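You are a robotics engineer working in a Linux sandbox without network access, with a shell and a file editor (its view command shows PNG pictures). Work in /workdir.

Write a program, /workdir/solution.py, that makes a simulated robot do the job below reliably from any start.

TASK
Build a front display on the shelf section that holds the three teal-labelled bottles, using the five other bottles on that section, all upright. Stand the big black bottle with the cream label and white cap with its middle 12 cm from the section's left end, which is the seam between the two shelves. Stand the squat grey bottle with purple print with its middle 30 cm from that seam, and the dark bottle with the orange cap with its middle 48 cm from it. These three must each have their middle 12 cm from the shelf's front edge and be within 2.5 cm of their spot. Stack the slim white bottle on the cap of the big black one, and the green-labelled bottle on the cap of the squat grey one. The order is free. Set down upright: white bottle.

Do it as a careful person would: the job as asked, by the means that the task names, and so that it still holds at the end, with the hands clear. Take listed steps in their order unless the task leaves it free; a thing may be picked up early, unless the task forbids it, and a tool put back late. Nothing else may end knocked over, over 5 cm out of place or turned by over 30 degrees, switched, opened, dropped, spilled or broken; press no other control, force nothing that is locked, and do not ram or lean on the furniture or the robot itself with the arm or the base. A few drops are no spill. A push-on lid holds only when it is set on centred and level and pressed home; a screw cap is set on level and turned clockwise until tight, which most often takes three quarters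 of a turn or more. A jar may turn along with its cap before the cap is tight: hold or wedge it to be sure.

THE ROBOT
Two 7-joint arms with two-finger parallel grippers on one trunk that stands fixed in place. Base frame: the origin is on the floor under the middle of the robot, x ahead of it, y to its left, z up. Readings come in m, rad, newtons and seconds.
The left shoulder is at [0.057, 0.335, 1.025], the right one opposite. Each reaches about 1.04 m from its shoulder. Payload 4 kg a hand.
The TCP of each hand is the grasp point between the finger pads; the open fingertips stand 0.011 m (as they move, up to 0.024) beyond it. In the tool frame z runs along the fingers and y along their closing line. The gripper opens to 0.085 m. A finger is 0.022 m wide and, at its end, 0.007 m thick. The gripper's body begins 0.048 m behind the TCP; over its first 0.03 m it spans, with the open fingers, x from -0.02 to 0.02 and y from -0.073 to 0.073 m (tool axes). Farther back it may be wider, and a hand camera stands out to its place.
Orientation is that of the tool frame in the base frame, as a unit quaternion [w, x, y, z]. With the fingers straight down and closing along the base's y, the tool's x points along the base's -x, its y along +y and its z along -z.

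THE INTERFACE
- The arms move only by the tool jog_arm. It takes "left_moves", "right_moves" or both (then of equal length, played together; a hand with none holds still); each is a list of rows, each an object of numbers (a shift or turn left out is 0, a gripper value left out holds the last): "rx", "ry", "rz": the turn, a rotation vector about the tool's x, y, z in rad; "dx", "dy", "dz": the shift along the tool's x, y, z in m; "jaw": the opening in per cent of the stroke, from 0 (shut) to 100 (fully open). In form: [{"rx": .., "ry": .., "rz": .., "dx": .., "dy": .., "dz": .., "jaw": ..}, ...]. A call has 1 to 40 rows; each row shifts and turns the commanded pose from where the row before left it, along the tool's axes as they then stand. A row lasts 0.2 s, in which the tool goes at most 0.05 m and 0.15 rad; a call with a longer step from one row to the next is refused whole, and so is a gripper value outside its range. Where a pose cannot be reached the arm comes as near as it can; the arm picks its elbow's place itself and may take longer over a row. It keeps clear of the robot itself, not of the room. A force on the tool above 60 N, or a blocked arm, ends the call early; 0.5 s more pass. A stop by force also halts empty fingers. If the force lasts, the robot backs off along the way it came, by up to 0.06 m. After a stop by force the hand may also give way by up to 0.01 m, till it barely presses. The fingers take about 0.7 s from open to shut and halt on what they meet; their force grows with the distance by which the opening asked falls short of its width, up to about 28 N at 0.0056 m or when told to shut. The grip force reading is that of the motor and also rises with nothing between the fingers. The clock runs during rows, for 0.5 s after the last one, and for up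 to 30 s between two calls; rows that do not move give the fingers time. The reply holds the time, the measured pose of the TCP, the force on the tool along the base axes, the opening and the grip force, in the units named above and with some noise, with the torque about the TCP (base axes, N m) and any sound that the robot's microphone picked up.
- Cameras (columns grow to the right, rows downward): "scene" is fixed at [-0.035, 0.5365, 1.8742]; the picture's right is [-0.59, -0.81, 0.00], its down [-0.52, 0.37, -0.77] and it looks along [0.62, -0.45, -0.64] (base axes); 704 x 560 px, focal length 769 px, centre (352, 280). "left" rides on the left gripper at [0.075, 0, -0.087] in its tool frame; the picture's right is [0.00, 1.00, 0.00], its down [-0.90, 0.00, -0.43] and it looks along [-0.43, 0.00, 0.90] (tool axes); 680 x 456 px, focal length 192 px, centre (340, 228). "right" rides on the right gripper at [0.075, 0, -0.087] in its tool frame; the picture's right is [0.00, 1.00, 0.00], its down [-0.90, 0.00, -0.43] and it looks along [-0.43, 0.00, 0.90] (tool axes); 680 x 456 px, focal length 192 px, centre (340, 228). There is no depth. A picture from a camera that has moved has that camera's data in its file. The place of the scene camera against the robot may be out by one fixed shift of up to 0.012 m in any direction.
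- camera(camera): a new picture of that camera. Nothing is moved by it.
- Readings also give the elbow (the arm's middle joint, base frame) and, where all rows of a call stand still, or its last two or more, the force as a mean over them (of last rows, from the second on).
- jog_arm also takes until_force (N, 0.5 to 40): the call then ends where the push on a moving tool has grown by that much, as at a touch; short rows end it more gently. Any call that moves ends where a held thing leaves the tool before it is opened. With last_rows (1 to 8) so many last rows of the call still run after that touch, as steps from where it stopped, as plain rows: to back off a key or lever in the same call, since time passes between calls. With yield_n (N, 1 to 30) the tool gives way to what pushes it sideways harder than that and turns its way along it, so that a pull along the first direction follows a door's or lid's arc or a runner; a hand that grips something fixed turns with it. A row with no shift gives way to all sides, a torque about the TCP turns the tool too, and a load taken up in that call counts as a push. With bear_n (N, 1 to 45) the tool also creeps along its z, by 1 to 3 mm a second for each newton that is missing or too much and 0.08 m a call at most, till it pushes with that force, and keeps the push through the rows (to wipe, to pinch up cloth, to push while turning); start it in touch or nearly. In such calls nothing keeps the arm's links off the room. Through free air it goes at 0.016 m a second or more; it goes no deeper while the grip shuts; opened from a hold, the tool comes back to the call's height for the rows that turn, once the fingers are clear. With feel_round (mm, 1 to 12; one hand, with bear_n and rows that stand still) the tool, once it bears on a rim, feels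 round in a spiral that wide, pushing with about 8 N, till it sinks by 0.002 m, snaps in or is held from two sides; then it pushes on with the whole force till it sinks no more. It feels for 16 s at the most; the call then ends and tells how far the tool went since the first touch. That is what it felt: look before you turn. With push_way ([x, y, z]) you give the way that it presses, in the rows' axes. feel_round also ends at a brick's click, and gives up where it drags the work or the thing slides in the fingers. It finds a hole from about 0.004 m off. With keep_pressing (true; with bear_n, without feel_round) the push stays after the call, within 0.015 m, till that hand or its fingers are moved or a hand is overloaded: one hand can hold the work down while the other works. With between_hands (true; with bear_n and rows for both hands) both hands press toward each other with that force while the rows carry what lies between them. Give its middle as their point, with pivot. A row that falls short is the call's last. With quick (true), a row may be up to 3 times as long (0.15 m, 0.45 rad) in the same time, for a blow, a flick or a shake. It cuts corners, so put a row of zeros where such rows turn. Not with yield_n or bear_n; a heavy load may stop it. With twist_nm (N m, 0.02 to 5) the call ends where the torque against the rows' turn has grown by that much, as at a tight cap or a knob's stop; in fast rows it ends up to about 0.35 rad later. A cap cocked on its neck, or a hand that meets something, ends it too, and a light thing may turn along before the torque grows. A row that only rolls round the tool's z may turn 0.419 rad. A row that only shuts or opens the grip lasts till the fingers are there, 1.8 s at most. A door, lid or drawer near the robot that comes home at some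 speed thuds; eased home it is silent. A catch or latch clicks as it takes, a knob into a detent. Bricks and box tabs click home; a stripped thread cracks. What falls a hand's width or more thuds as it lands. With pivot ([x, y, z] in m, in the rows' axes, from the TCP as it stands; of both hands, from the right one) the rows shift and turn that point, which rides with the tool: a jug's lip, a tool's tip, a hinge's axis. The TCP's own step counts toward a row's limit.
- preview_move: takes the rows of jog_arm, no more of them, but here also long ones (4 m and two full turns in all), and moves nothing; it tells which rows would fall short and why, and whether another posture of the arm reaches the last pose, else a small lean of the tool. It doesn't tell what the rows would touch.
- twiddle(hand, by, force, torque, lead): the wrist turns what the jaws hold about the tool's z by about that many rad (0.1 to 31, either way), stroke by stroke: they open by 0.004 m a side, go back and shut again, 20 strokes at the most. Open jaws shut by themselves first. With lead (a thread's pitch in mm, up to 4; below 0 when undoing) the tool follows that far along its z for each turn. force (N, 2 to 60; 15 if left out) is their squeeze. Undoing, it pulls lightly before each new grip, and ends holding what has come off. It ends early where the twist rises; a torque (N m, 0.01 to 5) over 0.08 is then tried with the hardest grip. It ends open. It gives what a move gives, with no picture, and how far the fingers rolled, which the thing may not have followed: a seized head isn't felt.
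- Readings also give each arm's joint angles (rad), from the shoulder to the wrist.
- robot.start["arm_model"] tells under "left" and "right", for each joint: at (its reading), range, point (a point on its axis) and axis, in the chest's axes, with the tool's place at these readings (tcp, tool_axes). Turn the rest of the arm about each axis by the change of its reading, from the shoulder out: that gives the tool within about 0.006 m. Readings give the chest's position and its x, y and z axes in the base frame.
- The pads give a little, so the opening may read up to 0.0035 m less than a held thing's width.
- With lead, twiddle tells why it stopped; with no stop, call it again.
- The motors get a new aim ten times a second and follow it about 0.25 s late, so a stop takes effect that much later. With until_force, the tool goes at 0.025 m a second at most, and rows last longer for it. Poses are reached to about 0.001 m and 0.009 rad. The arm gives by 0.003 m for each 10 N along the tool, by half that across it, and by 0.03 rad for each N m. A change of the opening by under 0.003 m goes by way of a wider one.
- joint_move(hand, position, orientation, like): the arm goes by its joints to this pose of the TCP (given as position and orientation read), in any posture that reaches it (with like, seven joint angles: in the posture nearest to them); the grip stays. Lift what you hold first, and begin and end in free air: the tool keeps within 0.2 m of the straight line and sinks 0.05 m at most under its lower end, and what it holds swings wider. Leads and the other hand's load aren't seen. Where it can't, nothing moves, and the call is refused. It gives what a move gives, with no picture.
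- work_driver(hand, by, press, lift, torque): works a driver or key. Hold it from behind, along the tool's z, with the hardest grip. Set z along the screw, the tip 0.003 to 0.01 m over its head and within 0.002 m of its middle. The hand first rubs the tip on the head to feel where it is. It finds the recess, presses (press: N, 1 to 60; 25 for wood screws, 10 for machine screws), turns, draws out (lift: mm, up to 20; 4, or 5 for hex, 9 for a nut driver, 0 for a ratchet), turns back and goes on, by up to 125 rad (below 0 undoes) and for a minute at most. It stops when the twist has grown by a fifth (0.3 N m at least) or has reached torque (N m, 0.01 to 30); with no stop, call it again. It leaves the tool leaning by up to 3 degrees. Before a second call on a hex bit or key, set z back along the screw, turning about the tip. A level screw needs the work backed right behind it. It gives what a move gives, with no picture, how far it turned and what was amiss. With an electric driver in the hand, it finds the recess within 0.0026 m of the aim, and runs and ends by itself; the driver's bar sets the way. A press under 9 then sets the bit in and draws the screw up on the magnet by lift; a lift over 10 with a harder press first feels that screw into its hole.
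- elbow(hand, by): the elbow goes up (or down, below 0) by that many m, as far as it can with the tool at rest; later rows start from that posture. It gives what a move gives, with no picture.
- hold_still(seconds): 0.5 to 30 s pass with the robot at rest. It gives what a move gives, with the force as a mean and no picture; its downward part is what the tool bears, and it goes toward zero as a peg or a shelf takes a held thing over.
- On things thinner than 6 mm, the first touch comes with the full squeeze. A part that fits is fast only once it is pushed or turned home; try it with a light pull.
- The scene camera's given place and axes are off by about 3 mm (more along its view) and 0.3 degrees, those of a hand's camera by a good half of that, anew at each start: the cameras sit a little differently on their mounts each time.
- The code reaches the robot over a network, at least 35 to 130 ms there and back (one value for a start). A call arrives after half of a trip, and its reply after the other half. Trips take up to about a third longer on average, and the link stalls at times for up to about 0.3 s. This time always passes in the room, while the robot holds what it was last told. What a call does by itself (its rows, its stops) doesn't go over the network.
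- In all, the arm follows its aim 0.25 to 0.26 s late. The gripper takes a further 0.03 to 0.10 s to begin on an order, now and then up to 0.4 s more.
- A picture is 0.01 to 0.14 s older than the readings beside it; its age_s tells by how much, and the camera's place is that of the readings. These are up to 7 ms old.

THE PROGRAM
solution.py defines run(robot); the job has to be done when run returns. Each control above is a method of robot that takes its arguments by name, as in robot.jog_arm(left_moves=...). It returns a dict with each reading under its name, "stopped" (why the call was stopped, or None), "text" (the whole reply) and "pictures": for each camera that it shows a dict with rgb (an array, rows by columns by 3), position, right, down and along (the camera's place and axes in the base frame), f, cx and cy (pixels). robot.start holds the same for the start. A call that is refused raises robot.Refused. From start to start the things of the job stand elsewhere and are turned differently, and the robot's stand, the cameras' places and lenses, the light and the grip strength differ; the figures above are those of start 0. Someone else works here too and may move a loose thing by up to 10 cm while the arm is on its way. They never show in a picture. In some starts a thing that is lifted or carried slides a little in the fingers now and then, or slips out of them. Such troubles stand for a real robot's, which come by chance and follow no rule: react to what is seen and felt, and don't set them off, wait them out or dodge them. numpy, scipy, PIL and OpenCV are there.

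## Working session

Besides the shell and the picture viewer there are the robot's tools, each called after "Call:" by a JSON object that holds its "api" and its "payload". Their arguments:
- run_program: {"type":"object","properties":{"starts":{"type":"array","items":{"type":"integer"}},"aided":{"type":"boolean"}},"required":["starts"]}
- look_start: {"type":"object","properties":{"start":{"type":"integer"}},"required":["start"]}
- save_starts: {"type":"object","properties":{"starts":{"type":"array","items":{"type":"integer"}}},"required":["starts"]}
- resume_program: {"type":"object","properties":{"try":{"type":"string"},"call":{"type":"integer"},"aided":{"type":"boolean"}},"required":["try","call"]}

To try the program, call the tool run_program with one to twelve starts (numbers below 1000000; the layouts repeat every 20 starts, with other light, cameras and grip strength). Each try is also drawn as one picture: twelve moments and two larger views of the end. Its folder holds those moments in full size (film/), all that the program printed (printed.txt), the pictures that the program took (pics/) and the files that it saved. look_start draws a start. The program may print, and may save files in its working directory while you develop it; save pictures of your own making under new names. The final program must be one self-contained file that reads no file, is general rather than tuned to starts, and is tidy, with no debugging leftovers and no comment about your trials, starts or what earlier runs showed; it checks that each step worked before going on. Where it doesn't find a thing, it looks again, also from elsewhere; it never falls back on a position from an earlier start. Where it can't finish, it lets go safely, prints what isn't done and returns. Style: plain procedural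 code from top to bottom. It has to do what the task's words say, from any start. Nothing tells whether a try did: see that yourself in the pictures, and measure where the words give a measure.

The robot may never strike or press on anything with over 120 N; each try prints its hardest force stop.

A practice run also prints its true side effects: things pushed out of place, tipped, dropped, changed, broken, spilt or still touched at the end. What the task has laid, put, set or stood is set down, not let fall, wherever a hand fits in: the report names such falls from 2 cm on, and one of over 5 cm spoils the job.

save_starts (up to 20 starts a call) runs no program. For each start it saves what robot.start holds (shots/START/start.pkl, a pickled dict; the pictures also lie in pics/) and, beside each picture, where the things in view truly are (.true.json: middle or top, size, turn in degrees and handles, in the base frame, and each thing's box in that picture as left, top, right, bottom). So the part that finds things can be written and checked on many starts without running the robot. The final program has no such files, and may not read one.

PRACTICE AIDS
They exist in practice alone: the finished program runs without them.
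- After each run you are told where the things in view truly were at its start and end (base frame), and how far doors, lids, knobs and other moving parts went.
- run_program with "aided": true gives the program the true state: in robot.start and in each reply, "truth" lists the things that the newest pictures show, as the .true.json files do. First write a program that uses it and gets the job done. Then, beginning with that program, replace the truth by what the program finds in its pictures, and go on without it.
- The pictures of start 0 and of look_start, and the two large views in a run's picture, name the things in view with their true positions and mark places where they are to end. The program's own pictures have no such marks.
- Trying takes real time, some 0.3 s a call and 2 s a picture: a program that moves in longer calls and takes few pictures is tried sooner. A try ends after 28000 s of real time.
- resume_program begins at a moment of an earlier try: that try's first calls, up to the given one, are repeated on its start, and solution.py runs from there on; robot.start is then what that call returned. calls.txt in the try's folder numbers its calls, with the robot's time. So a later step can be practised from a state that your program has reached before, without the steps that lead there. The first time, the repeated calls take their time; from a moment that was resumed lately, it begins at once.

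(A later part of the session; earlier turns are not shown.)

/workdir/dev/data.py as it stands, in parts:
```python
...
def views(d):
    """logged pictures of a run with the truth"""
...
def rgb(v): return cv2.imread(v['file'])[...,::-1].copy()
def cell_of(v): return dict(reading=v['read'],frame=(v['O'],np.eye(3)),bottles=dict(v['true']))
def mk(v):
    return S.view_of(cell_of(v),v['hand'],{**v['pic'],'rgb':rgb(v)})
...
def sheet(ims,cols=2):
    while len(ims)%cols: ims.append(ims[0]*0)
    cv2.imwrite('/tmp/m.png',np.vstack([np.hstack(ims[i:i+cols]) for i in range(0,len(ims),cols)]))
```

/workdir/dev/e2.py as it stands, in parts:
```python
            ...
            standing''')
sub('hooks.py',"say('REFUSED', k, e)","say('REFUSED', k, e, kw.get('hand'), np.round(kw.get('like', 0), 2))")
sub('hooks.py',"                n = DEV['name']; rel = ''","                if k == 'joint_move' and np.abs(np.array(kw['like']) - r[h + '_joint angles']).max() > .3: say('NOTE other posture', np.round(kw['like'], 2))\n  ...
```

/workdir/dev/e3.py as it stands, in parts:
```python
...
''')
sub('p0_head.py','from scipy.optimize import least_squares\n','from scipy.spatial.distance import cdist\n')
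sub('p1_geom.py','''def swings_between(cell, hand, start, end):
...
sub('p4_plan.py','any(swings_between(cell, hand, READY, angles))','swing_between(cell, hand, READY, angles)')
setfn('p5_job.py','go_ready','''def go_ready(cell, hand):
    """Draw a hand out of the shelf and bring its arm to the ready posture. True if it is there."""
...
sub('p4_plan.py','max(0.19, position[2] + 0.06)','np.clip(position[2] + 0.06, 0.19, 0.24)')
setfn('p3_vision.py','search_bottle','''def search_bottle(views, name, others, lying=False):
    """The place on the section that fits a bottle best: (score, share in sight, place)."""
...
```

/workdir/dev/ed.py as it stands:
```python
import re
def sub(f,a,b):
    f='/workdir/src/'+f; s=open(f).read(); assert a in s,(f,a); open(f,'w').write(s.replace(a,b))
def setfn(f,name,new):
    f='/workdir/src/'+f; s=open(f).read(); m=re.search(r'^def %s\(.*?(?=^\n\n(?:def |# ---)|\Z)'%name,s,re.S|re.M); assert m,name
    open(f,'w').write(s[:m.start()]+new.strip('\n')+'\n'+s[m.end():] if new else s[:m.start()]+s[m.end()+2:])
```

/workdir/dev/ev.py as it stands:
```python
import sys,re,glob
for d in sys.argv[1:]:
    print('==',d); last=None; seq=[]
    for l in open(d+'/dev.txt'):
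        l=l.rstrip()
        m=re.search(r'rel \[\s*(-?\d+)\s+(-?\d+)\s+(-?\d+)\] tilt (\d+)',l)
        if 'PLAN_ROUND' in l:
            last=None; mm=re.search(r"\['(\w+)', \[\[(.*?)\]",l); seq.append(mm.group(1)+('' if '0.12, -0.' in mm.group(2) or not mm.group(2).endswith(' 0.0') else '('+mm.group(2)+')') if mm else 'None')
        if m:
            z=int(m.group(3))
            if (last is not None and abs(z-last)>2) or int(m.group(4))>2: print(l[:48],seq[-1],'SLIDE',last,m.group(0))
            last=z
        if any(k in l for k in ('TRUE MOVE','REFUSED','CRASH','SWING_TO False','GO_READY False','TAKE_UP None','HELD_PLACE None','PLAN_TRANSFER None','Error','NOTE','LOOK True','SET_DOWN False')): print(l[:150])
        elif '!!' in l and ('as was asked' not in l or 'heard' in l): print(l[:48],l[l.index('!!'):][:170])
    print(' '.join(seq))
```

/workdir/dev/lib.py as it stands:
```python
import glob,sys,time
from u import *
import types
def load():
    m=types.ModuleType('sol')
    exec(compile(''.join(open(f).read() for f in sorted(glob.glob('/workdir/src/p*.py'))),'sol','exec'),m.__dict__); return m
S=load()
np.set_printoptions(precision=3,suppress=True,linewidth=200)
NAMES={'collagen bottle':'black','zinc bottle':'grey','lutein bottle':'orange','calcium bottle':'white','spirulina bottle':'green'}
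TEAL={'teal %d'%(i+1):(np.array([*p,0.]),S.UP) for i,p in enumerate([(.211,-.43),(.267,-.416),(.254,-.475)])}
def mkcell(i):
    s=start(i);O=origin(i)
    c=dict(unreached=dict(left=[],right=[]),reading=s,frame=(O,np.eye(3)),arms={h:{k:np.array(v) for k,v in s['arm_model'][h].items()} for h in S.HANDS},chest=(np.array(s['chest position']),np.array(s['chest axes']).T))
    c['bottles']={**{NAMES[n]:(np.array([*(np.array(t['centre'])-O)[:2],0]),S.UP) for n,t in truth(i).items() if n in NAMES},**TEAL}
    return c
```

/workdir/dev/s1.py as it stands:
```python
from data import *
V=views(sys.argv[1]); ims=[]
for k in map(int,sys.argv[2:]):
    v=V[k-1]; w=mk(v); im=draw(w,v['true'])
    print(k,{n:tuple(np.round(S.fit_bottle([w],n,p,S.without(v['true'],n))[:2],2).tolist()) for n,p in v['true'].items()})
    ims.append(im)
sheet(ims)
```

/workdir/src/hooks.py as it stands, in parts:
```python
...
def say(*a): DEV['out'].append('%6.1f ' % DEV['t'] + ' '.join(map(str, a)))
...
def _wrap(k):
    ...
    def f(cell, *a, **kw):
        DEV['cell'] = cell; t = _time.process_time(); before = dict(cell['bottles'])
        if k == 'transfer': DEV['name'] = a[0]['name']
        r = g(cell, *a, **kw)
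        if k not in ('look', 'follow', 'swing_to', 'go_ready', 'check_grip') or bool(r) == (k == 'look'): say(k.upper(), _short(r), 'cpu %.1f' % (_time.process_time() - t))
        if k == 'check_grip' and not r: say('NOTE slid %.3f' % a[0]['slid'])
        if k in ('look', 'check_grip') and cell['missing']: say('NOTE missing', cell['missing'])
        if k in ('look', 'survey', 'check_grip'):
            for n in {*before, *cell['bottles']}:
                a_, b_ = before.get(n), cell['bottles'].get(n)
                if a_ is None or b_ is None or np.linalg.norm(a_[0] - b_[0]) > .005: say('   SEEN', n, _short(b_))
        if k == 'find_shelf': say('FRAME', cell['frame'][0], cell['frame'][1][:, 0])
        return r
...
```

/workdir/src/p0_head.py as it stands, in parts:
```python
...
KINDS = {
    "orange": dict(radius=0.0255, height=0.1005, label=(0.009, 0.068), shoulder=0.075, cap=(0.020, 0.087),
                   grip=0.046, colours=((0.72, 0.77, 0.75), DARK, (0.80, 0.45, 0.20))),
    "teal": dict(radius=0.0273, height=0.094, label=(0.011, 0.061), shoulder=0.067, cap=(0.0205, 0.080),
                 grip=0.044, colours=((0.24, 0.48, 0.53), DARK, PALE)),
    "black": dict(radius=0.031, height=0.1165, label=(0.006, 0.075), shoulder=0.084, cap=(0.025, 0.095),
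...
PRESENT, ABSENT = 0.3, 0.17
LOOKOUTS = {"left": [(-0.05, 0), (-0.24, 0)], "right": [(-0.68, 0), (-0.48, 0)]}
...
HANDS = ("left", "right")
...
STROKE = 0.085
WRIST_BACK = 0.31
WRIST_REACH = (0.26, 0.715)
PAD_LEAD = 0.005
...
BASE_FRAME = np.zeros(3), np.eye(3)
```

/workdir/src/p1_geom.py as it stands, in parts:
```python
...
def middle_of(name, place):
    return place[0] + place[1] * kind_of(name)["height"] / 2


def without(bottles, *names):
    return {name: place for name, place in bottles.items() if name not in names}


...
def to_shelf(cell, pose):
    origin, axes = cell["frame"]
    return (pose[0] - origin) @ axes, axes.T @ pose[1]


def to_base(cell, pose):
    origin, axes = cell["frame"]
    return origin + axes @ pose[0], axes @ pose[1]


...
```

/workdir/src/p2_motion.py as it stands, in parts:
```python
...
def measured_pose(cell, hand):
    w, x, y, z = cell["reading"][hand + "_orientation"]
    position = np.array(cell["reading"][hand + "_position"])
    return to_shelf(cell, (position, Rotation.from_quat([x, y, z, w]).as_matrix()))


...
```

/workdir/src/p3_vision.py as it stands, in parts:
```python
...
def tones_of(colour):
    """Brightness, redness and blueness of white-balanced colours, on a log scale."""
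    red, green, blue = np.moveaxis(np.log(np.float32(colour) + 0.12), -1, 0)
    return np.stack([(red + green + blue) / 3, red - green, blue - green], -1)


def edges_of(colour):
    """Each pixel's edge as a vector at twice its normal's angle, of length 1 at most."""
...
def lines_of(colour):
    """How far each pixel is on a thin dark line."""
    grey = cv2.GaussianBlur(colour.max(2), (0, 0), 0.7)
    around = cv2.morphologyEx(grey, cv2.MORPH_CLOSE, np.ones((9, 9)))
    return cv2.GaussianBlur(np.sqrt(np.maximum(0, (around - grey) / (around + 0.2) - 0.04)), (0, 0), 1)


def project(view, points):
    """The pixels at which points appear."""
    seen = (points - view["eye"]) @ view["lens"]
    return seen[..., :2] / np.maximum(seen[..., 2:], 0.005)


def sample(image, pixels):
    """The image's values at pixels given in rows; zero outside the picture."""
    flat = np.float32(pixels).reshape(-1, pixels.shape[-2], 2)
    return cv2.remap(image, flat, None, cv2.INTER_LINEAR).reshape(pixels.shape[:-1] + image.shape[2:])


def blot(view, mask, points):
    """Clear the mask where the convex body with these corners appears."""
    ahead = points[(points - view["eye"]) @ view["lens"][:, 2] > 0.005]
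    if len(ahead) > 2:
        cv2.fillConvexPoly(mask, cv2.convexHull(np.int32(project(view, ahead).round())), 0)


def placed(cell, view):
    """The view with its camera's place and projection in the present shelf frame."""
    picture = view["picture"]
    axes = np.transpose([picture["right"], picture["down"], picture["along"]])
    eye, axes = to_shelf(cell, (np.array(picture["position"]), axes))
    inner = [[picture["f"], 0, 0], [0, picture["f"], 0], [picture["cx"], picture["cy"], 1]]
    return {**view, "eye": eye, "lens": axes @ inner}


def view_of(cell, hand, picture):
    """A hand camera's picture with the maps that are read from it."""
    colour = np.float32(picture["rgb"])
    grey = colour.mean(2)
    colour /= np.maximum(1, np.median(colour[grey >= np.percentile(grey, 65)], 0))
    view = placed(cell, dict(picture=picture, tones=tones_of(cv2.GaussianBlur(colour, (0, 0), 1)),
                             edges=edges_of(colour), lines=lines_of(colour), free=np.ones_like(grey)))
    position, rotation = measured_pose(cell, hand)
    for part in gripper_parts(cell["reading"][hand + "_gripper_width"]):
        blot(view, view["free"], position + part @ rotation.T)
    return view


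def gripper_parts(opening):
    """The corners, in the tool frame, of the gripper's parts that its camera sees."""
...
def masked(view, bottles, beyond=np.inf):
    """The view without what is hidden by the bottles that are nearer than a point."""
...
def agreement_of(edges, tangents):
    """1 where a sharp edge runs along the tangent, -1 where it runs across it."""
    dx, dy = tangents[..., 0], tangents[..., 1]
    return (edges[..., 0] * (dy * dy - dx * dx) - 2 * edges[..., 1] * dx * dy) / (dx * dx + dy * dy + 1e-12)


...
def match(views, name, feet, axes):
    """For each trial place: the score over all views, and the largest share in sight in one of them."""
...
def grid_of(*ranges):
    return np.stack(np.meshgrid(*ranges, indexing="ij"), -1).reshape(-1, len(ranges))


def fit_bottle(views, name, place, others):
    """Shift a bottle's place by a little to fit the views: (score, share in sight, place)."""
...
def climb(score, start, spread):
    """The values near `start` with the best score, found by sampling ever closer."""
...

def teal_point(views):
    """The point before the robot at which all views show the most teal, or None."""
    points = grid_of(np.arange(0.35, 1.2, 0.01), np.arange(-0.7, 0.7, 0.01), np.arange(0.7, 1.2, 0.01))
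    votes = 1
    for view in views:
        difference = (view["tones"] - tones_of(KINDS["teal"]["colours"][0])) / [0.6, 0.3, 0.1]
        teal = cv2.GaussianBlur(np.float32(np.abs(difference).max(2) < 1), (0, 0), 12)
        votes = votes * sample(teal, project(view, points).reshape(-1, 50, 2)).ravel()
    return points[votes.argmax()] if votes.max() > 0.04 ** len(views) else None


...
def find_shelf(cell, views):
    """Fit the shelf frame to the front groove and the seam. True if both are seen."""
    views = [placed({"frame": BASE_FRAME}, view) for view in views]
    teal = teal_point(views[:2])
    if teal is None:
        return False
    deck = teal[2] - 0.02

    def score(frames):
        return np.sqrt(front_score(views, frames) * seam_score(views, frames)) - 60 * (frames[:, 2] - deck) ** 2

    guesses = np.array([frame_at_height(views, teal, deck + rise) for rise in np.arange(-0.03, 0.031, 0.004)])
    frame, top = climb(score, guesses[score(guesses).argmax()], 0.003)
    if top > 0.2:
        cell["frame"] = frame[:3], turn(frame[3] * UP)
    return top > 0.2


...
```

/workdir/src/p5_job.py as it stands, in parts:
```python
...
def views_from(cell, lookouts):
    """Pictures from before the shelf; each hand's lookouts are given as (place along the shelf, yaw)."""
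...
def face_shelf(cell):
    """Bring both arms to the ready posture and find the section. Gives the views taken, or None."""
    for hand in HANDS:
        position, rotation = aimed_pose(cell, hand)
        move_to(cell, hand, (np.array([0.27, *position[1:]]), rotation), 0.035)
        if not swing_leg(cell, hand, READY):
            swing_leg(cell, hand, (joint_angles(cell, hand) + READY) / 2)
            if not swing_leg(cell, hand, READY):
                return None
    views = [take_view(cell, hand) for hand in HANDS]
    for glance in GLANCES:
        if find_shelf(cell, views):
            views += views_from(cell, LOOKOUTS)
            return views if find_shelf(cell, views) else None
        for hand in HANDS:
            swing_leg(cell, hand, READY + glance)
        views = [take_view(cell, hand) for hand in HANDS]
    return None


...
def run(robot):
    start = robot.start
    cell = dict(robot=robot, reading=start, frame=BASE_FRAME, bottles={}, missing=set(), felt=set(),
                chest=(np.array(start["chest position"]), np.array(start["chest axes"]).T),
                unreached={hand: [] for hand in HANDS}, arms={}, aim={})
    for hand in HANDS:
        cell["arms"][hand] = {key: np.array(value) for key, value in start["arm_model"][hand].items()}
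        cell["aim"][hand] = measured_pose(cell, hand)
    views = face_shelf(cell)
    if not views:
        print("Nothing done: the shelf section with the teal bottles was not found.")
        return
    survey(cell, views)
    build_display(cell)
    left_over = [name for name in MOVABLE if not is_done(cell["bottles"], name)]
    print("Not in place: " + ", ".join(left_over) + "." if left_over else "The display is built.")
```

```bash
cd /workdir; python3 dev/ev.py runs/009* | cut -c1-220;  grep -E "SEEN|FRAME|SURVEY|END" runs/009_start1324/dev.txt | cut -c1-700; grep -c camera runs/009_start1324/dev.txt
```

```text
== runs/009_start1020
 231.6    jog_a l [ 0.091 -0.2    0.065] w 44.5  white SLIDE -46 rel [ -3  -1 -47] tilt 4
 236.6    jog_a l [ 0.113 -0.12   0.209] w 44.5  white SLIDE -47 rel [ -4  -2 -47] tilt 4
 236.6 NOTE slid 0.004
 239.3    jog_a l [ 0.114 -0.12   0.213] w 44.5  white SLIDE -47 rel [ -4   0 -48] tilt 4
 244.4    jog_a l [ 0.114 -0.12   0.166] w 44.5  white SLIDE -48 rel [ -3   0 -47] tilt 3
 275.3    jog_a r [ 0.255 -0.638  0.06 ] w 53.2  grey SLIDE -42 rel [  6   1 -59] tilt 0
 275.3 NOTE slid 0.016
 275.3 SET_DOWN False cpu 0.0
 357.6    jog_a r [ 0.225 -0.809  0.064] w 51.5  green SLIDE -44 rel [  8   1 -64] tilt 1
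 357.6 NOTE slid 0.020
 363.3    jog_a r [ 0.226 -0.809  0.067] w 51.5  green SLIDE -63 rel [  8   0 -67] tilt 1
 397.0    jog_a r [ 0.185 -0.686  0.062] w 51.6  green SLIDE -43 rel [  8   1 -62] tilt 0
 397.0 NOTE slid 0.018
 434.6    jog_a r [ 0.124 -0.584  0.063] w 51.4  green SLIDE -44 rel [  4   0 -63] tilt 0
 434.6 NOTE slid 0.020
 482.5    jog_a r [ 0.116 -0.3    0.178] w 51.2  green SLIDE -44 rel [  6   1 -47] tilt 1
orange(0.17, -0.51, 0.0) green(0.23, -0.81, 0.0) black white grey grey green green green green orange None None
== runs/009_start1121
 197.2 REFUSED joint_move it found no way there; nothing moved left [ 1.45 -0.75  1.66  2.34  0.33 -0.85 -0.49]
orange(0.17, -0.51, 0.0) green(0.23, -0.81, 0.0) black white grey green orange None None
== runs/009_start1223
green(0.17, -0.51, 0.0) orange(0.23, -0.81, 0.0) black white grey green orange None None
== runs/009_start1324
orange(0.17, -0.51, 0.0) green(0.23, -0.81, 0.0) black white grey green orange None None
== runs/009_start1425
orange(0.17, -0.51, 0.0) green(0.23, -0.81, 0.0) black white grey green orange None None
== runs/009_start1526
  81.8    jog_a r [ 0.138 -0.405  0.06 ] w 51.2  green(0.17, -0.51, 0.0) SLIDE -43 rel [  0   0 -49] tilt 1
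  81.8 NOTE slid 0.006
 216.3    jog_a l [ 0.175 -0.223  0.062] w 44.9  white SLIDE -44 rel [  7   1 -61] tilt 4
 216.3 NOTE slid 0.017
 219.2    jog_a l [ 0.175 -0.222  0.078] w 44.9  white SLIDE -61 rel [  6   0 -61] tilt 4
 222.0    jog_a l [ 0.175 -0.222  0.062] w 44.9  white SLIDE -61 rel [  5   1 -60] tilt 3
 335.0 NOTE other posture [ 0.01 -0.71 -0.46  2.08 -0.24 -0.07  0.54]
 363.0    jog_a r [ 0.17  -0.507  0.061] w 51.6  green SLIDE -44 rel [ -2  -1 -57] tilt 0
 363.0 NOTE slid 0.014
green(0.17, -0.51, 0.0) orange(0.11, -0.75, 0.0) black white white grey green green orange None None
== runs/009_start1627
green(0.17, -0.51, 0.0) orange(0.11, -0.75, 0.0) black white grey green orange None None
== runs/009_start1728
  86.2    jog_a l [ 0.154 -0.266  0.066] w 50.2  orange(0.17, -0.51, 0.0) SLIDE -48 rel [  4  -1 -52] tilt 0
  92.2    jog_a l [ 0.168 -0.51   0.066] w 50.2  orange(0.17, -0.51, 0.0) SLIDE -53 rel [  5   1 -56] tilt 2
  92.2 NOTE slid 0.008
orange(0.17, -0.51, 0.0) green(0.11, -0.75, 0.0) black white grey green orange None None
== runs/009_start1832
 320.4    jog_a r [ 0.099 -0.514  0.064] w 53.5  grey SLIDE -45 rel [  3  -1 -48] tilt 1
 382.4 SET_DOWN False cpu 0.9
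orange(0.17, -0.51, 0.0) green(0.23, -0.81, 0.0) black white grey green green orange None None
== runs/009_start316
orange(0.17, -0.51, 0.0) green(0.11, -0.75, 0.0) black white grey green orange None None
  19.7 FRAME [0.562 0.35  0.927] [1.    0.004 0.   ]
  47.9 FRAME [0.561 0.352 0.927] [1.    0.001 0.   ]
  47.9 SURVEY None cpu 5.6
  47.9    SEEN grey [[0.264, -0.643, 0.0], [0.0, 0.0, 1.0]]
  47.9    SEEN green [[0.234, -0.332, 0.0], [0.0, 0.0, 1.0]]
  47.9    SEEN teal 2 [[0.258, -0.477, 0.0], [0.0, 0.0, 1.0]]
  47.9    SEEN teal 3 [[0.27, -0.418, 0.0], [0.0, 0.0, 1.0]]
  47.9    SEEN white [[0.273, -0.239, 0.0], [0.0, 0.0, 1.0]]
  47.9    SEEN orange [[0.22, -0.139, 0.0], [0.0, 0.0, 1.0]]
  47.9    SEEN teal 1 [[0.214, -0.433, 0.0], [0.0, 0.0, 1.0]]
  47.9    SEEN black [[0.269, -0.042, 0.0], [0.0, 0.0, 1.0]]
 471.2 SURVEY None cpu 30.2
 471.2    SEEN green unseen [[0.119, -0.3, 0.088], [0.0, 0.0, 1.0]]
 471.2    SEEN green None
 471.2    SEEN white [[0.194, -0.172, 0.022], [-0.916, 0.4, 0.0]]
 471.2 END belief {'teal 1': [[0.214, -0.432, 0.0], [0.0, 0.0, 1.0]], 'teal 2': [[0.258, -0.476, 0.0], [0.0, 0.0, 1.0]], 'teal 3': [[0.271, -0.418, 0.0], [0.0, 0.0, 1.0]], 'black': [[0.123, -0.121, 0.0], [0.0, 0.0, 1.0]], 'grey': [[0.119, -0.301, 0.0], [0.0, 0.0, 1.0]], 'orange': [[0.121, -0.481, 0.0], [0.0, 0.0, 1.0]], 'white': [[0.194, -0.172, 0.022], [-0.916, 0.4, 0.0]], 'green unseen': [[0.119, -0.3, 0.088], [0.0, 0.0, 1.0]]}
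 471.2 END true {'black': [[0.121, -0.118, 0.0], [0.0, 0.0, 1.0]], 'grey': [[0.118, -0.298, -0.0], [0.0, 0.0, 1.0]], 'orange': [[0.119, -0.479, 0.0], [0.0, 0.0, 1.0]], 'white': [[0.121, -0.118, 0.117], [0.0, 0.0, 1.0]], 'green': [[0.117, -0.298, 0.088], [0.0, 0.0, 1.0]]}
103
```

```bash
cd /workdir/dev && python3 s1.py ../runs/009_start1324 94 95 96 97 98 99; awk '$1>=370 && $1<=392' ../runs/009_start1832/dev.txt | cut -c1-200
```

```text
94 {'black': (0.44, 0.49), 'grey': (0.14, 0.14), 'orange': (0.0, 0.0), 'white': (0.58, 1.0), 'green': (0.45, 0.49), 'teal 1': (0.0, 0.0), 'teal 2': (0.0, 0.0), 'teal 3': (0.0, 0.0)}
95 {'black': (0.0, 0.0), 'grey': (0.0, 0.0), 'orange': (0.3, 0.48), 'white': (0.0, 0.0), 'green': (0.08, 0.08), 'teal 1': (0.0, 0.0), 'teal 2': (0.0, 0.0), 'teal 3': (0.0, 0.0)}
96 {'black': (0.54, 0.53), 'grey': (0.43, 0.59), 'orange': (0.62, 0.74), 'white': (0.54, 1.0), 'green': (0.62, 1.0), 'teal 1': (0.0, 0.0), 'teal 2': (0.43, 0.49), 'teal 3': (0.0, 0.0)}
97 {'black': (0.52, 0.54), 'grey': (0.38, 0.35), 'orange': (0.7, 1.0), 'white': (0.49, 1.0), 'green': (0.56, 0.95), 'teal 1': (0.61, 1.0), 'teal 2': (0.5, 0.52), 'teal 3': (0.43, 0.6)}
98 {'black': (0.03, 0.02), 'grey': (0.5, 0.71), 'orange': (0.57, 1.0), 'white': (0.0, 0.0), 'green': (0.49, 0.47), 'teal 1': (0.66, 0.85), 'teal 2': (0.36, 0.41), 'teal 3': (0.65, 1.0)}
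99 {'black': (0.6, 0.79), 'grey': (0.27, 0.52), 'orange': (0.58, 1.0), 'white': (0.37, 0.36), 'green': (0.45, 1.0), 'teal 1': (0.58, 0.91), 'teal 2': (0.47, 0.5), 'teal 3': (0.67, 0.74)}
 370.2    jog_a r [ 0.229 -0.811  0.066] w 51.8 q [-0.2  0.4  0.2  2.1  1.  -0.5 -0.8] rel [  2   0 -47] tilt 0 
 370.2    camera right #75
 373.9    jog_a r [ 0.162 -0.718  0.068] w 51.8 q [ 0.   0.2  0.2  2.3  0.8 -0.5 -0.6] rel [  1   1 -49] tilt 0 
 373.9    camera right #76
 376.8    jog_a r [ 0.137 -0.6    0.065] w 51.8 q [ 0.4  0.2  0.2  2.4  0.3 -0.4 -0.2] rel [  2   1 -48] tilt 1 
 376.8    camera right #77
 379.7    jog_a r [ 0.101 -0.483  0.065] w 51.8 q [ 0.9  0.2  0.3  2.3 -0.4 -0.4  0.2] rel [  2   1 -48] tilt 1 
 379.7    camera right #78
 382.4    jog_a r [ 0.096 -0.38   0.066] w 51.8 q [ 1.   0.3  0.3  2.2 -0.4 -0.3  0.2] rel [  2   0 -48] tilt 0 
 382.4    camera right #79
 382.4 CARRY [[0.095, -0.378, 0.0], [0.0, 0.0, 1.0]] cpu 1.4
 382.4 CARRY None cpu 0.9
 382.4 SET_DOWN False cpu 0.9
 386.9    jog_a r [ 0.099 -0.38   0.066] w 51.8 q [ 1.   0.3  0.3  2.2 -0.4 -0.3  0.2] rel [  2   1 -49] tilt 0 
 386.9    camera right #80
 386.9 CARRY [[0.1, -0.378, 0.0], [0.0, 0.0, 1.0]] cpu 1.0
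 389.9    jog_a r [ 0.1   -0.381  0.049] w 51.1 q [ 1.   0.4  0.2  2.2 -0.3 -0.4  0.1] rel [  1   1 -49] tilt 0 !! ['stopped in row 10 (right hand): the force on the tool changed by as much as was ask
 389.9 FOLLOW False cpu 0.0
 389.9    camera right #81
 389.9 SET_DOWN True cpu 1.2
 391.7    jog_a r [ 0.1   -0.381  0.049] w 70.5 q [ 1.   0.4  0.2  2.2 -0.3 -0.4  0.1]  
```

View /tmp/m.png

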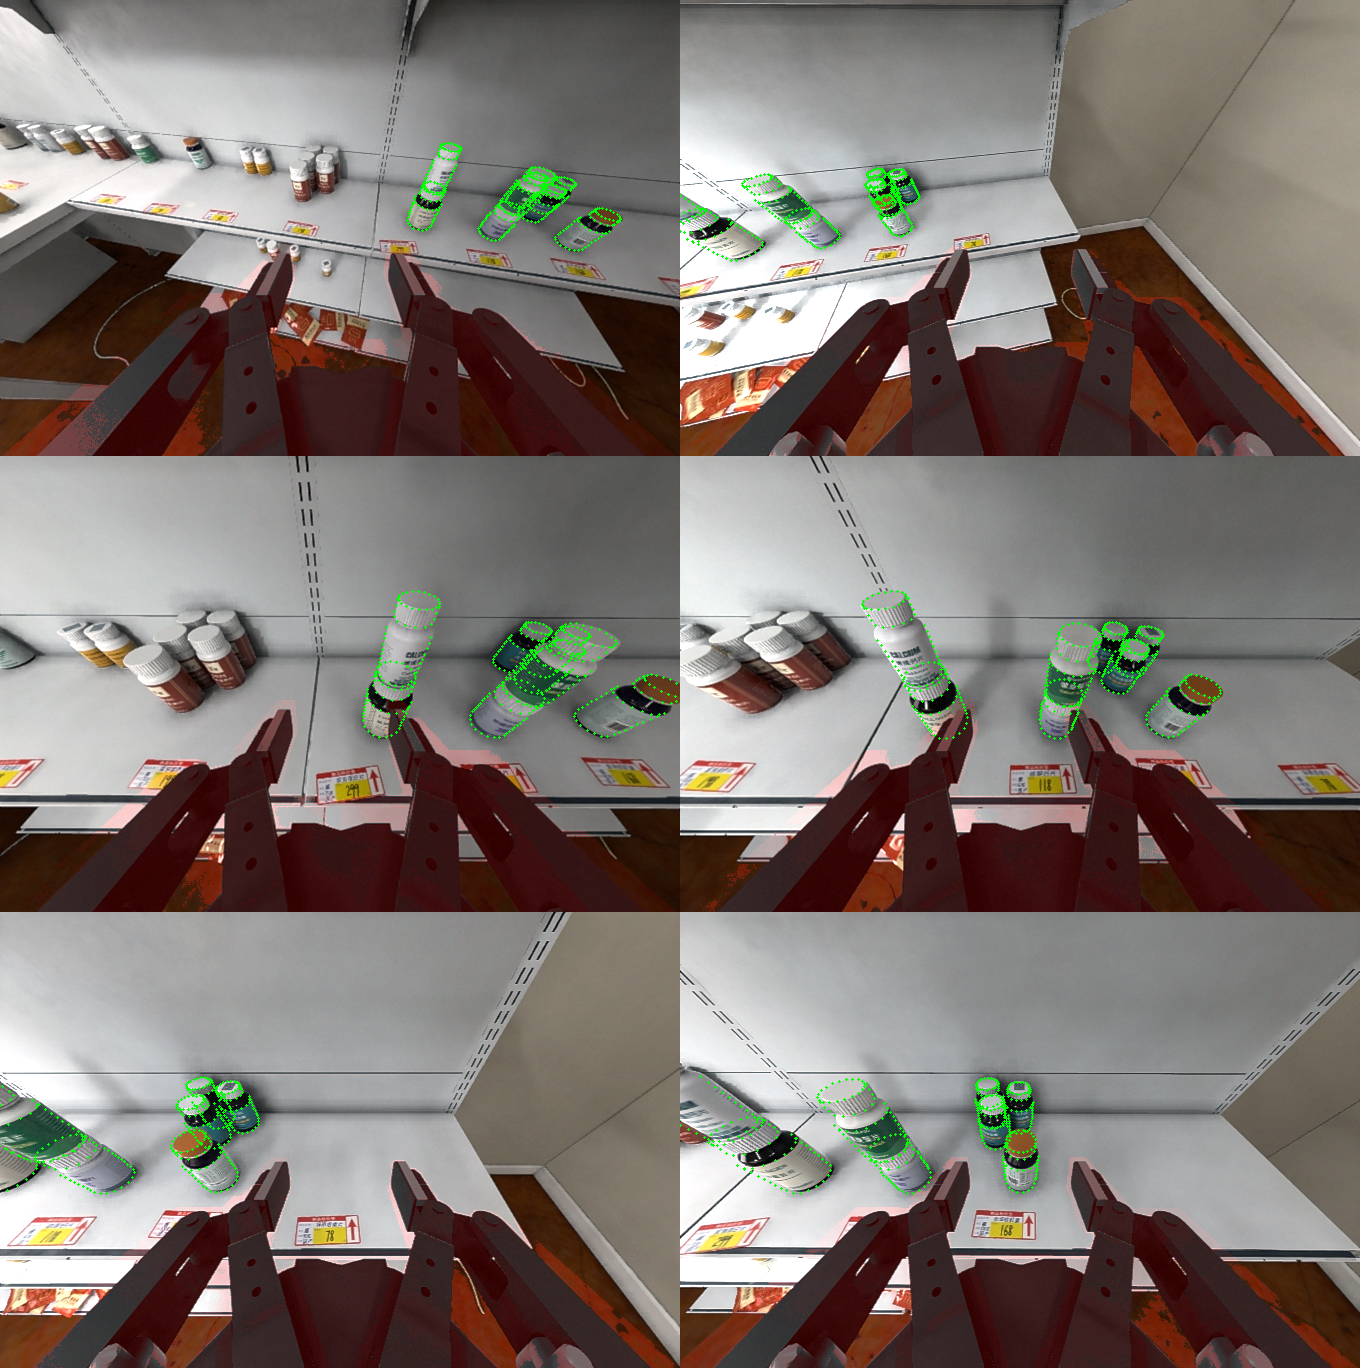

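```bash
cd /workdir/dev && cat > c1.py <<'EOF'
from data import *
ims=[]
for d,k in (('../runs/009_start1324',2),('../runs/008_start829',4)):
    v=views(d)[k]; w=mk(v); im=rgb(v)[...,::-1].astype(float); im=(255*(im/im.max())**.5).astype(np.uint8)
    print(v['pic']['f'],v['read'][v['hand']+'_gripper_width'])
    x0,y0,sc=230,240,6
    im=cv2.resize(im[y0:y0+100,x0:x0+220],None,fx=sc,fy=sc,interpolation=cv2.INTER_CUBIC)
    pose=S.measured_pose(cell_of(v),v['hand'])
    for s in(-1,1):
      for x in(-.011,.011):
        for y in(.0425,.0495):
          for z in(.011,-.026):
            p=(S.project(w,pose[0]+pose[1]@[x,s*y,z])-[x0,y0]+.5)*sc; cv2.circle(im,tuple(np.int32(p).tolist()),3,(0,255,0) if x>0 else (0,0,255),-1)
    ims.append(im)
sheet(ims,1)
EOF
python3 c1.py
```

```text
192.4 0.0853
192.4 0.0851
```

View /tmp/m.png

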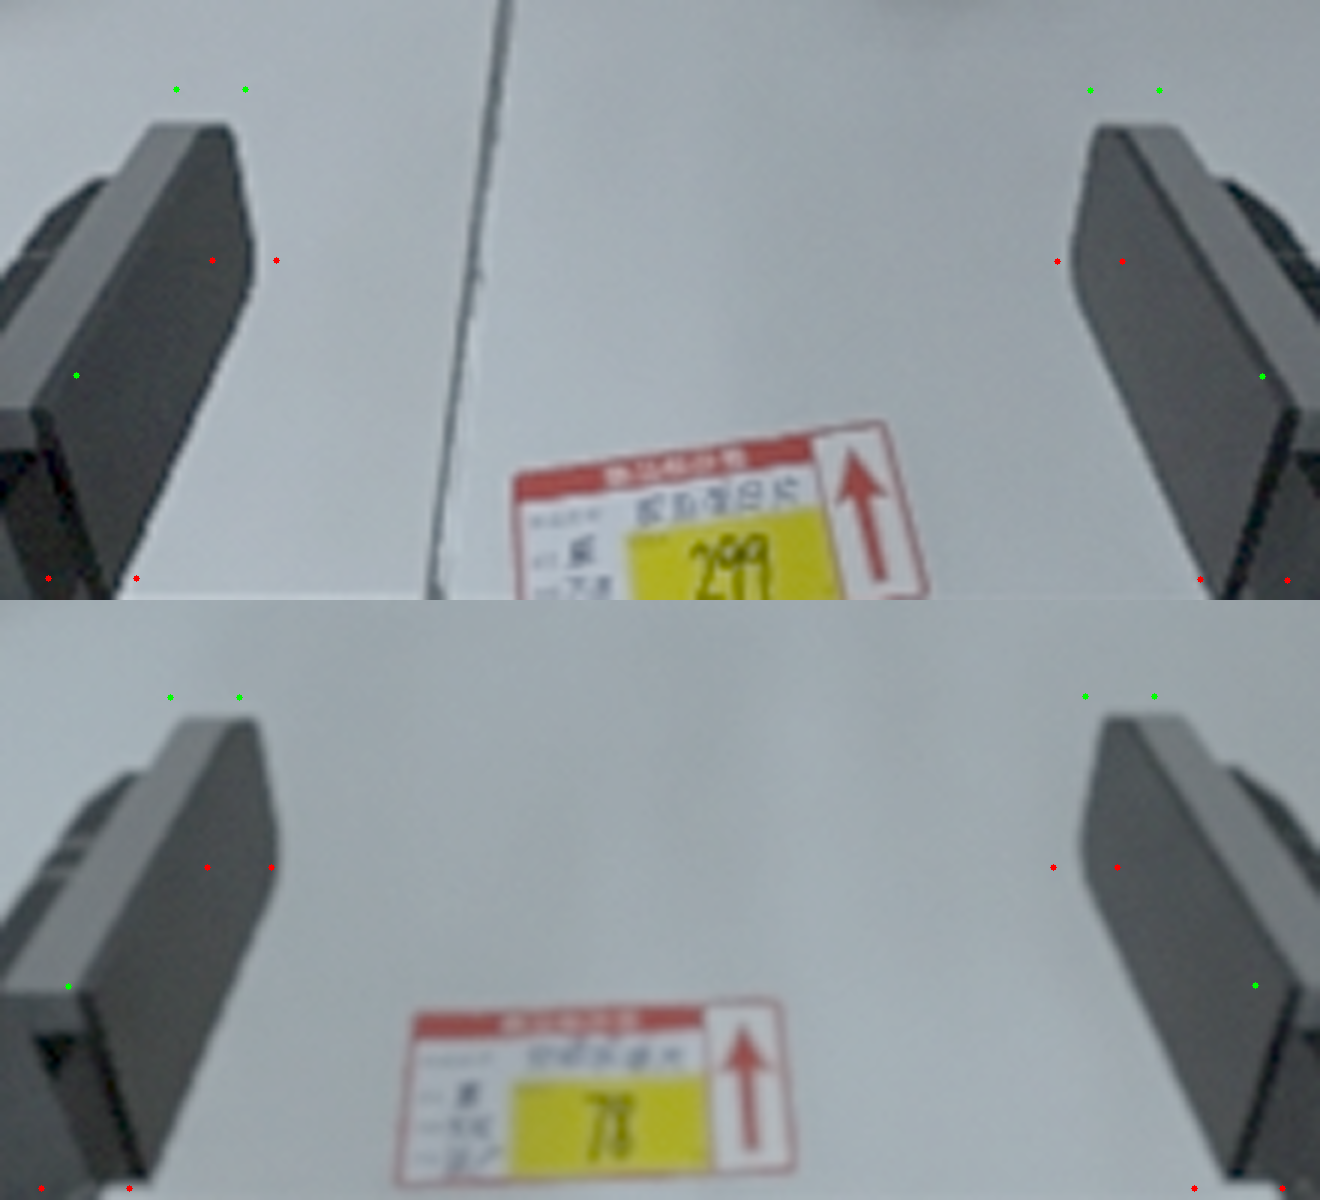

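```bash
cd /workdir/dev && cat > e4.py <<'EOF'
from ed import *
sub('p0_head.py','''WRIST_BACK = 0.31
''','''FINGERTIP = np.array([(0.011, 0.05, 0.002), (0.011, 0.05, 0.009), (0.011, 0.0425, 0.009),
                      (-0.011, 0.0425, 0.011), (-0.011, 0.0425, -0.02)])
WRIST_BACK = 0.31
''')
sub('p3_vision.py','''    return {**view, "eye": eye, "lens": axes @ inner}''','''    return {**view, "eye": eye + axes @ cell["mounts"][view["hand"]], "lens": axes @ inner, "axes": axes}''')
setfn('p3_vision.py','view_of','''def view_of(cell, hand, picture):
    """A hand camera's picture with the maps that are read from it."""
    colour = np.float32(picture["rgb"])
    grey = colour.mean(2)
    colour /= np.maximum(1, np.median(colour[grey >= np.percentile(grey, 65)], 0))
    pose = measured_pose(cell, hand)
    view = placed(cell, dict(picture=picture, hand=hand, tool=to_base(cell, pose), free=np.ones_like(grey),
                             tones=tones_of(cv2.GaussianBlur(colour, (0, 0), 1)),
                             edges=edges_of(colour), lines=lines_of(colour)))
    for part in gripper_parts(cell["reading"][hand + "_gripper_width"]):
        blot(view, view["free"], pose[0] + part @ pose[1].T)
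    return view
''')
sub('p3_vision.py','placed({"frame": BASE_FRAME}, view)','placed({**cell, "frame": BASE_FRAME}, view)')
sub('p3_vision.py','''def teal_point(views):''','''def find_mount(cell, views):
    """How far the camera of these views sits off its given place, from where it shows the open fingertips."""
    view, edges = placed(cell, views[0]), np.mean([view["edges"] for view in views], 0)
    position, rotation = to_shelf(cell, view["tool"])
    sides = np.linspace(FINGERTIP[:-1], FINGERTIP[1:], 12, axis=1)[:, 2:-2]
    sides = position + np.vstack([sides, sides * [1, -1, 1]]) @ rotation.T

    def score(shifts):
        pixels = project(view, sides - (shifts @ view["axes"].T)[:, None, None])
        return agreement_of(sample(edges, pixels), np.gradient(pixels, axis=2)).mean((1, 2))

    shifts = grid_of(*[np.arange(-0.006, 0.0061, 0.001)] * 3)
    shift, best = climb(score, shifts[score(shifts).argmax()], 0.0005)
    return shift if best > PRESENT else np.zeros(3)


def teal_point(views):''')
sub('p5_job.py','''            views += views_from(cell, LOOKOUTS)
''','''            views += views_from(cell, LOOKOUTS)
            for hand in HANDS:
                cell["mounts"][hand] = find_mount(cell, [view for view in views if view["hand"] == hand])
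''')
sub('p5_job.py','''unreached={hand: [] for hand in HANDS}, arms={}, aim={})
    for hand in HANDS:
''','''unreached={}, mounts={}, arms={}, aim={})
    for hand in HANDS:
        cell["unreached"][hand], cell["mounts"][hand] = [], np.zeros(3)
''')
sub('hooks.py',"say('FRAME', cell['frame'][0], cell['frame'][1][:, 0])","say('FRAME', cell['frame'][0], cell['frame'][1][:, 0], cell['mounts'])")
EOF
python3 e4.py
sed -i "s/def cell_of(v): return dict(/Z=dict(left=np.zeros(3),right=np.zeros(3))\ndef cell_of(v): return dict(mounts=v.get('mounts',Z),/" data.py
sed -i "s/c=dict(unreached/c=dict(mounts=dict(left=np.zeros(3),right=np.zeros(3)),unreached/" lib.py
cat > c2.py <<'EOF'
from data import *
from scipy.optimize import minimize
R=[]
for d in sys.argv[2:]:
    V=views(d)
    if len(V)<50: continue
    for h in S.HANDS:
        W=[mk(v) for v in V[:6] if v['hand']==h]; m=S.find_mount(cell_of(V[0]),W)
        # truth-based: per-view image-plane residuals of bottles -> linear solve for shift and turn
        A=[];b=[]
        for v in [v for v in V if v['hand']==h and not v['held']][::2]:
            w=mk(v)
            for n,p in v['true'].items():
                if n.startswith('teal'): continue
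                r=S.middle_of(n,p)-w['eye']; dist=np.linalg.norm(r)
                if dist>.42: continue
                ww=[S.masked(w,S.without(v['true'],n),S.middle_of(n,p))]
                s,f=S.match(ww,n,p[0][None],p[1])
                if f[0]<.8: continue
                sh,sc=S.climb(lambda t:S.match(ww,n,p[0]+t,p[1])[0],np.zeros(3),.002)
                if sc<.45: continue
                u=r/dist; Wt=(np.eye(3)-.8*np.outer(u,u))*(.2/dist)
                K=np.array([np.cross(w['axes'][:,i],r) for i in range(3)]).T
                A.append(Wt@np.c_[-w['axes'],-K]); b.append(Wt@sh)
        A=np.vstack(A);b=np.concatenate(b);x=np.linalg.lstsq(A,b,rcond=None)[0]
        rms=lambda e:1000*np.sqrt((e**2).mean()*1.5)
        print(d[-9:],h[0],(1000*m).round(1),(1000*x).round(1),'rms raw %.1f cal %.1f best %.1f'%(rms(b),rms(b-A[:,:3]@m),rms(b-A@x)),flush=True); R.append((m,x,A,b))
pickle.dump(R,open(sys.argv[1],'wb'))
EOF
python3 c2.py /tmp/r1.pkl ../runs/008* > /tmp/a.txt & python3 c2.py /tmp/r2.pkl ../runs/009*; wait; cat /tmp/a.txt
```

```text
start1020 l [1.2 0.8 0.3] [ 1.2  0.9  1.  -5.1 -0.6  1.8] rms raw 1.5 cal 1.0 best 0.5
start1020 r [ 1.9 -1.3 -0.7] [ 1.4 -1.2 -0.3 -4.1  2.5  3.2] rms raw 1.4 cal 0.9 best 0.7
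start1121 l [ 0.1  0.9 -0.4] [ -0.1  -0.    0.  -11.1   0.2   5.4] rms raw 1.7 cal 1.3 best 0.6
start1121 r [-0.2 -0.2  6.3] [-0.8 -0.1  6.8 -4.9  5.2  4.3] rms raw 2.1 cal 1.1 best 0.6
start1223 l [-0.2 -1.5 -2.3] [-0.4 -1.3 -1.6 -5.5  0.2  2. ] rms raw 0.7 cal 1.0 best 0.5
start1223 r [ 0.8  1.1 -2.2] [ 0.4  0.9 -1.2 -4.4  1.3 -0.7] rms raw 1.4 cal 0.7 best 0.5
start1324 l [-0.1 -1.8  2.5] [-0.3 -2.   3.1 -6.7  1.8  0.2] rms raw 1.2 cal 0.9 best 0.5
start1324 r [-0.6  1.3 -3.4] [-0.9  0.7 -2.5 -7.5 -0.2  2.2] rms raw 1.8 cal 0.9 best 0.6
start1425 l [-0.2  0.5  1.3] [-0.2  1.   1.4 -0.4 -0.4 -1.6] rms raw 0.9 cal 0.6 best 0.5
start1425 r [ 1.6 -1.9  1.9] [ 0.9 -1.5  2.  -5.   4.3  1. ] rms raw 1.6 cal 1.1 best 0.7
start1526 l [ 1.4  0.6 -0.3] [ 2.1  0.1  0.1 -8.4 -1.9  4. ] rms raw 1.6 cal 1.1 best 0.5
start1526 r [ 1.1  1.5 -3. ] [ 1.2  1.2 -2.1 -5.2 -0.3  0.6] rms raw 1.9 cal 0.7 best 0.5
start1627 l [ 1.4  0.7 -1.8] [ 0.7  0.9 -1.4 -4.4  2.   1.1] rms raw 1.5 cal 0.9 best 0.5
start1627 r [-0.1  0.4  3.2] [ -0.9  -0.4   3.3 -12.5   3.2   1.3] rms raw 1.7 cal 1.3 best 0.6
start1728 l [-1.4 -1.   1. ] [-1.1 -1.1  1.9 -5.8  0.9  2.6] rms raw 1.0 cal 1.0 best 0.5
start1728 r [-1.6 -0.  -1.2] [ -6289.9  -7307.7  -3448.4 -11915.4  19170.5 -18931.3] rms raw 1.1 cal 1.3 best 0.0
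start1832 l [ 0.7 -1.1  0.8] [ 1.  -0.7  0.7 -4.9 -1.1 -2.3] rms raw 0.8 cal 1.0 best 0.5
start1832 r [ 3.2  2.  -2. ] [ 2.8  2.1 -1.1 -6.5  0.1 -0.9] rms raw 2.7 cal 1.2 best 0.7
_start316 l [ 1.4 -1.4  1.3] [ 0.6 -1.3  2.1 -6.5  4.4 -0.9] rms raw 1.2 cal 1.1 best 0.5
_start316 r [-0.2 -1.1 -0.7] [ 0.  -0.8  0.4 -2.8  1.4  3.7] rms raw 0.7 cal 0.9 best 0.6
_start114 l [ 1.5 -0.8  0.1] [ 1.4 -0.2  0.9 -4.6  0.3  1.1] rms raw 1.1 cal 1.1 best 0.4
_start114 r [0.6 1.  1.1] [ 0.1  0.6  1.5 -7.4  2.3 -0.6] rms raw 1.5 cal 0.9 best 0.5
_start215 l [ 0.9 -0.2 -0.7] [ 0.4 -0.6 -0.7 -5.   2.4  0.5] rms raw 0.8 cal 0.7 best 0.5
_start215 r [2.1 0.3 0.3] [ 1.3  0.1  1.  -6.   3.1  0. ] rms raw 1.7 cal 1.0 best 0.6
_start417 l [ 0.3 -0.9  1.3] [ 0.5 -0.9  1.8 -4.6 -1.5 -1.5] rms raw 0.7 cal 0.7 best 0.4
_start417 r [-0.2  2.1 -1.8] [-0.5  2.3 -1.1 -2.7 -0.2 -2.6] rms raw 2.0 cal 0.9 best 0.6
_start518 l [-1.8  1.2 -0.3] [-2.3  1.1  0.5 -6.4  2.1 -4.3] rms raw 1.9 cal 0.9 best 0.5
_start518 r [ 0.9  1.2 -0.3] [ 1.   0.5  0.1 -6.7  0.1 -4.1] rms raw 1.5 cal 0.8 best 0.5
_start619 l [1.6 1.3 0.1] [ 0.9  1.1  0.6 -6.   3.3  0.6] rms raw 1.8 cal 0.9 best 0.5
_start619 r [-0.8 -1.3 -0.5] [-1.1 -2.   0.8 -4.7  2.7 -1.8] rms raw 1.1 cal 0.9 best 0.7
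_start722 l [-0.1 -0.4  2. ] [-0.4 -0.2  1.9 -4.8  2.2  1. ] rms raw 1.0 cal 1.0 best 0.7
_start722 r [-0.2 -0.8 -0. ] [-0.3 -0.9  1.8 -1.7  3.9  0.9] rms raw 1.0 cal 1.0 best 0.7
_start829 l [1.3 0.1 1.6] [ 0.6  0.5  2.4 -4.   3.6  2.1] rms raw 1.3 cal 0.9 best 0.5
_start829 r [-1.7 -0.8  0.1] [-2.1 -0.4  0.3 -6.   2.1  4.2] rms raw 1.3 cal 1.2 best 0.7
```

```bash
cd /workdir/dev && cat > e5.py <<'EOF'
from ed import *
sub('p3_vision.py','[picture["cx"], picture["cy"], 1]]','[picture["cx"] - 0.5, picture["cy"] - 0.5, 1]]')
sub('p3_vision.py','np.arange(-0.006, 0.0061, 0.001)] * 3','np.arange(-0.0075, 0.008, 0.001)] * 3')
sub('p3_vision.py','''    flat = np.float32(pixels).reshape(-1, pixels.shape[-2], 2)''','''    flat = np.float32(pixels).reshape(len(pixels), -1, 2)''')
sub('p0_head.py','0.0425','0.0427')
EOF
python3 e5.py; cat > c3.py <<'EOF'
from data import *
E=[]
for d in sys.argv[1:]:
    V=views(d)
    if len(V)<50: continue
    W=[mk(v) for v in V[:6]]; c=cell_of(V[0]); c['mounts']=dict(Z)
    for h in S.HANDS: c['mounts'][h]=S.find_mount(c,[w for w in W if w['hand']==h])
    S.find_shelf(c,W); O,A=c['frame']; e=np.r_[O-V[0]['O'],A[1,0]]*1000; E.append(e)
    loc=lambda T:{n:((p[0]+V[0]['O']-O)@A*[1,1,0]+p[0]*[0,0,1],p[1]) for n,p in T.items()}
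    out=[]
    k=max(i for i,v in enumerate(V) if v['held'])+3
    for VV in (V[:6],V[k:k+6]):
        W=[S.placed(c,mk(v)) for v in VV]; T=loc(VV[-1]['true'])
        F={n:S.fit_bottle(W,n,p,S.without(T,n)) for n,p in T.items()}
        n=min(F,key=lambda n:F[n][0]); out.append('%s %.2f err %.1f'%(n,F[n][0],1000*max(np.linalg.norm(F[n][2][0]-T[n][0]) for n in F)))
    print(d[-9:],e.round(1),out,flush=True)
print(np.mean(E,0),np.std(E,0))
EOF
python3 c3.py ../runs/00[78]* > /tmp/a.txt & python3 c3.py ../runs/009*; wait; cat /tmp/a.txt
```

```text
start1020 [-2.4 -1.6  0.7  1.3] ['orange 0.46 err 1.8', 'green 0.41 err 1.6']
start1121 [-1.8 -0.8  0.5  4.1] ['green 0.41 err 3.6', 'green 0.34 err 5.1']
start1223 [-0.6 -0.4  0.2  0.1] ['green 0.47 err 2.7', 'green 0.36 err 1.5']
start1324 [-0.3  0.9 -1.5  1.7] ['green 0.40 err 6.2', 'green 0.28 err 3.4']
start1425 [-2.9 -0.7  1.8  1.2] ['black 0.50 err 2.7', 'grey 0.45 err 2.5']
start1526 [ 0.2 -0.7 -0.2  0.3] ['green 0.42 err 3.5', 'green 0.39 err 1.6']
start1627 [-1.3 -1.   0.7  3.6] ['green 0.48 err 2.2', 'grey 0.46 err 1.6']
start1728 [-1.  -0.3  1.1  0.8] ['green 0.51 err 1.6', 'white 0.45 err 1.5']
start1832 [ 0.1 -2.   1.7 -1.4] ['orange 0.51 err 1.6', 'grey 0.43 err 1.8']
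_start316 [-2.3  0.6 -0.8  2.8] ['green 0.43 err 4.6', 'green 0.33 err 4.0']
[-1.233 -0.606  0.41   1.452] [1.048 0.831 0.996 1.595]
7_start10 [ 0.3  0.7  1.6 -1.5] ['orange 0.49 err 1.6', 'grey 0.44 err 1.5']
7_start11 [-0.8  0.4  1.6 -2.2] ['orange 0.50 err 1.5', 'white 0.42 err 1.5']
7_start12 [-1.2 -0.6 -1.9  2.4] ['green 0.40 err 4.5', 'green 0.31 err 3.9']
7_start13 [ 0.5  0.2  0.5 -1.1] ['orange 0.49 err 3.2', 'green 0.44 err 2.7']
_start114 [-0.8 -0.4  1.1  0.2] ['green 0.50 err 1.5', 'green 0.46 err 1.1']
_start215 [-1.   0.5  1.  -0.6] ['white 0.47 err 1.6', 'grey 0.43 err 1.5']
_start417 [-0.2 -0.1 -0.3 -2.6] ['green 0.47 err 3.0', 'green 0.35 err 2.0']
_start518 [ 0.1  0.7  0.2 -1.9] ['orange 0.47 err 3.5', 'grey 0.42 err 2.5']
_start619 [-1.1  0.3  2.1 -0.6] ['orange 0.49 err 1.6', 'grey 0.43 err 1.6']
_start722 [-2.6 -1.3  0.9  1.8] ['green 0.49 err 2.1', 'white 0.40 err 2.1']
_start829 [-0.3  0.8 -1.7  3.5] ['green 0.39 err 4.7', 'green 0.29 err 2.5']
[-0.643  0.108  0.46  -0.233] [0.822 0.618 1.245 1.901]
```

```bash
cd /workdir/dev && cat > c4.py <<'EOF'
from data import *
import copy
D={}
for d in sorted(glob.glob('../runs/00[789]*'))[::2]:
    V=views(d)
    if len(V)<50: continue
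    W=[mk(v) for v in V[:6]]; c=cell_of(V[0]); M={h:S.find_mount(c,[w for w in W if w['hand']==h]) for h in S.HANDS}
    for v in [v for v in V if not v['held']][2::4]:
        v['mounts']=M; w=mk(v); del w['lines'],w['picture']
        for n,p in v['true'].items():
            if np.linalg.norm(S.middle_of(n,p)-w['eye'])>.45: continue
            m=S.masked(w,S.without(v['true'],n),S.middle_of(n,p))
            if S.match([m],n,p[0][None],p[1])[1][0]>.92: D.setdefault(n.split()[0],[]).append((w,n,p))
for k,L in D.items():
    K=S.KINDS[k]
    sc=lambda:np.mean([S.match([w],n,p[0][None],p[1])[0][0] for w,n,p in L])
    s0=sc()
    for rep in range(2):
      for key,i in (('height',None),('cap',0),('radius',None),('cap',1),('label',1)):
        o=K[key]; res=[]
        for dlt in np.arange(-3,4)*.0005:
            K[key]=o+dlt if i is None else tuple(x+dlt*(j==i) for j,x in enumerate(o)); res.append((sc(),K[key]))
        K[key]=max(res)[1]
    print(k,len(L),'%.3f -> %.3f'%(s0,sc()),{a:np.round(K[a],4).tolist() for a in ('radius','height','label','cap')},flush=True)
EOF
python3 c4.py
```

```text
black 38 0.500 -> 0.571 {'radius': 0.0305, 'height': 0.118, 'label': [0.006, 0.076], 'cap': [0.024, 0.096]}
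orange 67 0.472 -> 0.548 {'radius': 0.0255, 'height': 0.102, 'label': [0.009, 0.0695], 'cap': [0.02, 0.0855]}
white 61 0.505 -> 0.543 {'radius': 0.0225, 'height': 0.096, 'label': [0.009, 0.0605], 'cap': [0.0177, 0.0795]}
green 69 0.379 -> 0.501 {'radius': 0.0245, 'height': 0.093, 'label': [0.007, 0.059], 'cap': [0.0207, 0.076]}
teal 51 0.510 -> 0.546 {'radius': 0.0273, 'height': 0.095, 'label': [0.011, 0.061], 'cap': [0.0205, 0.081]}
grey 43 0.451 -> 0.563 {'radius': 0.0275, 'height': 0.089, 'label': [0.015, 0.0545], 'cap': [0.0257, 0.0695]}
```

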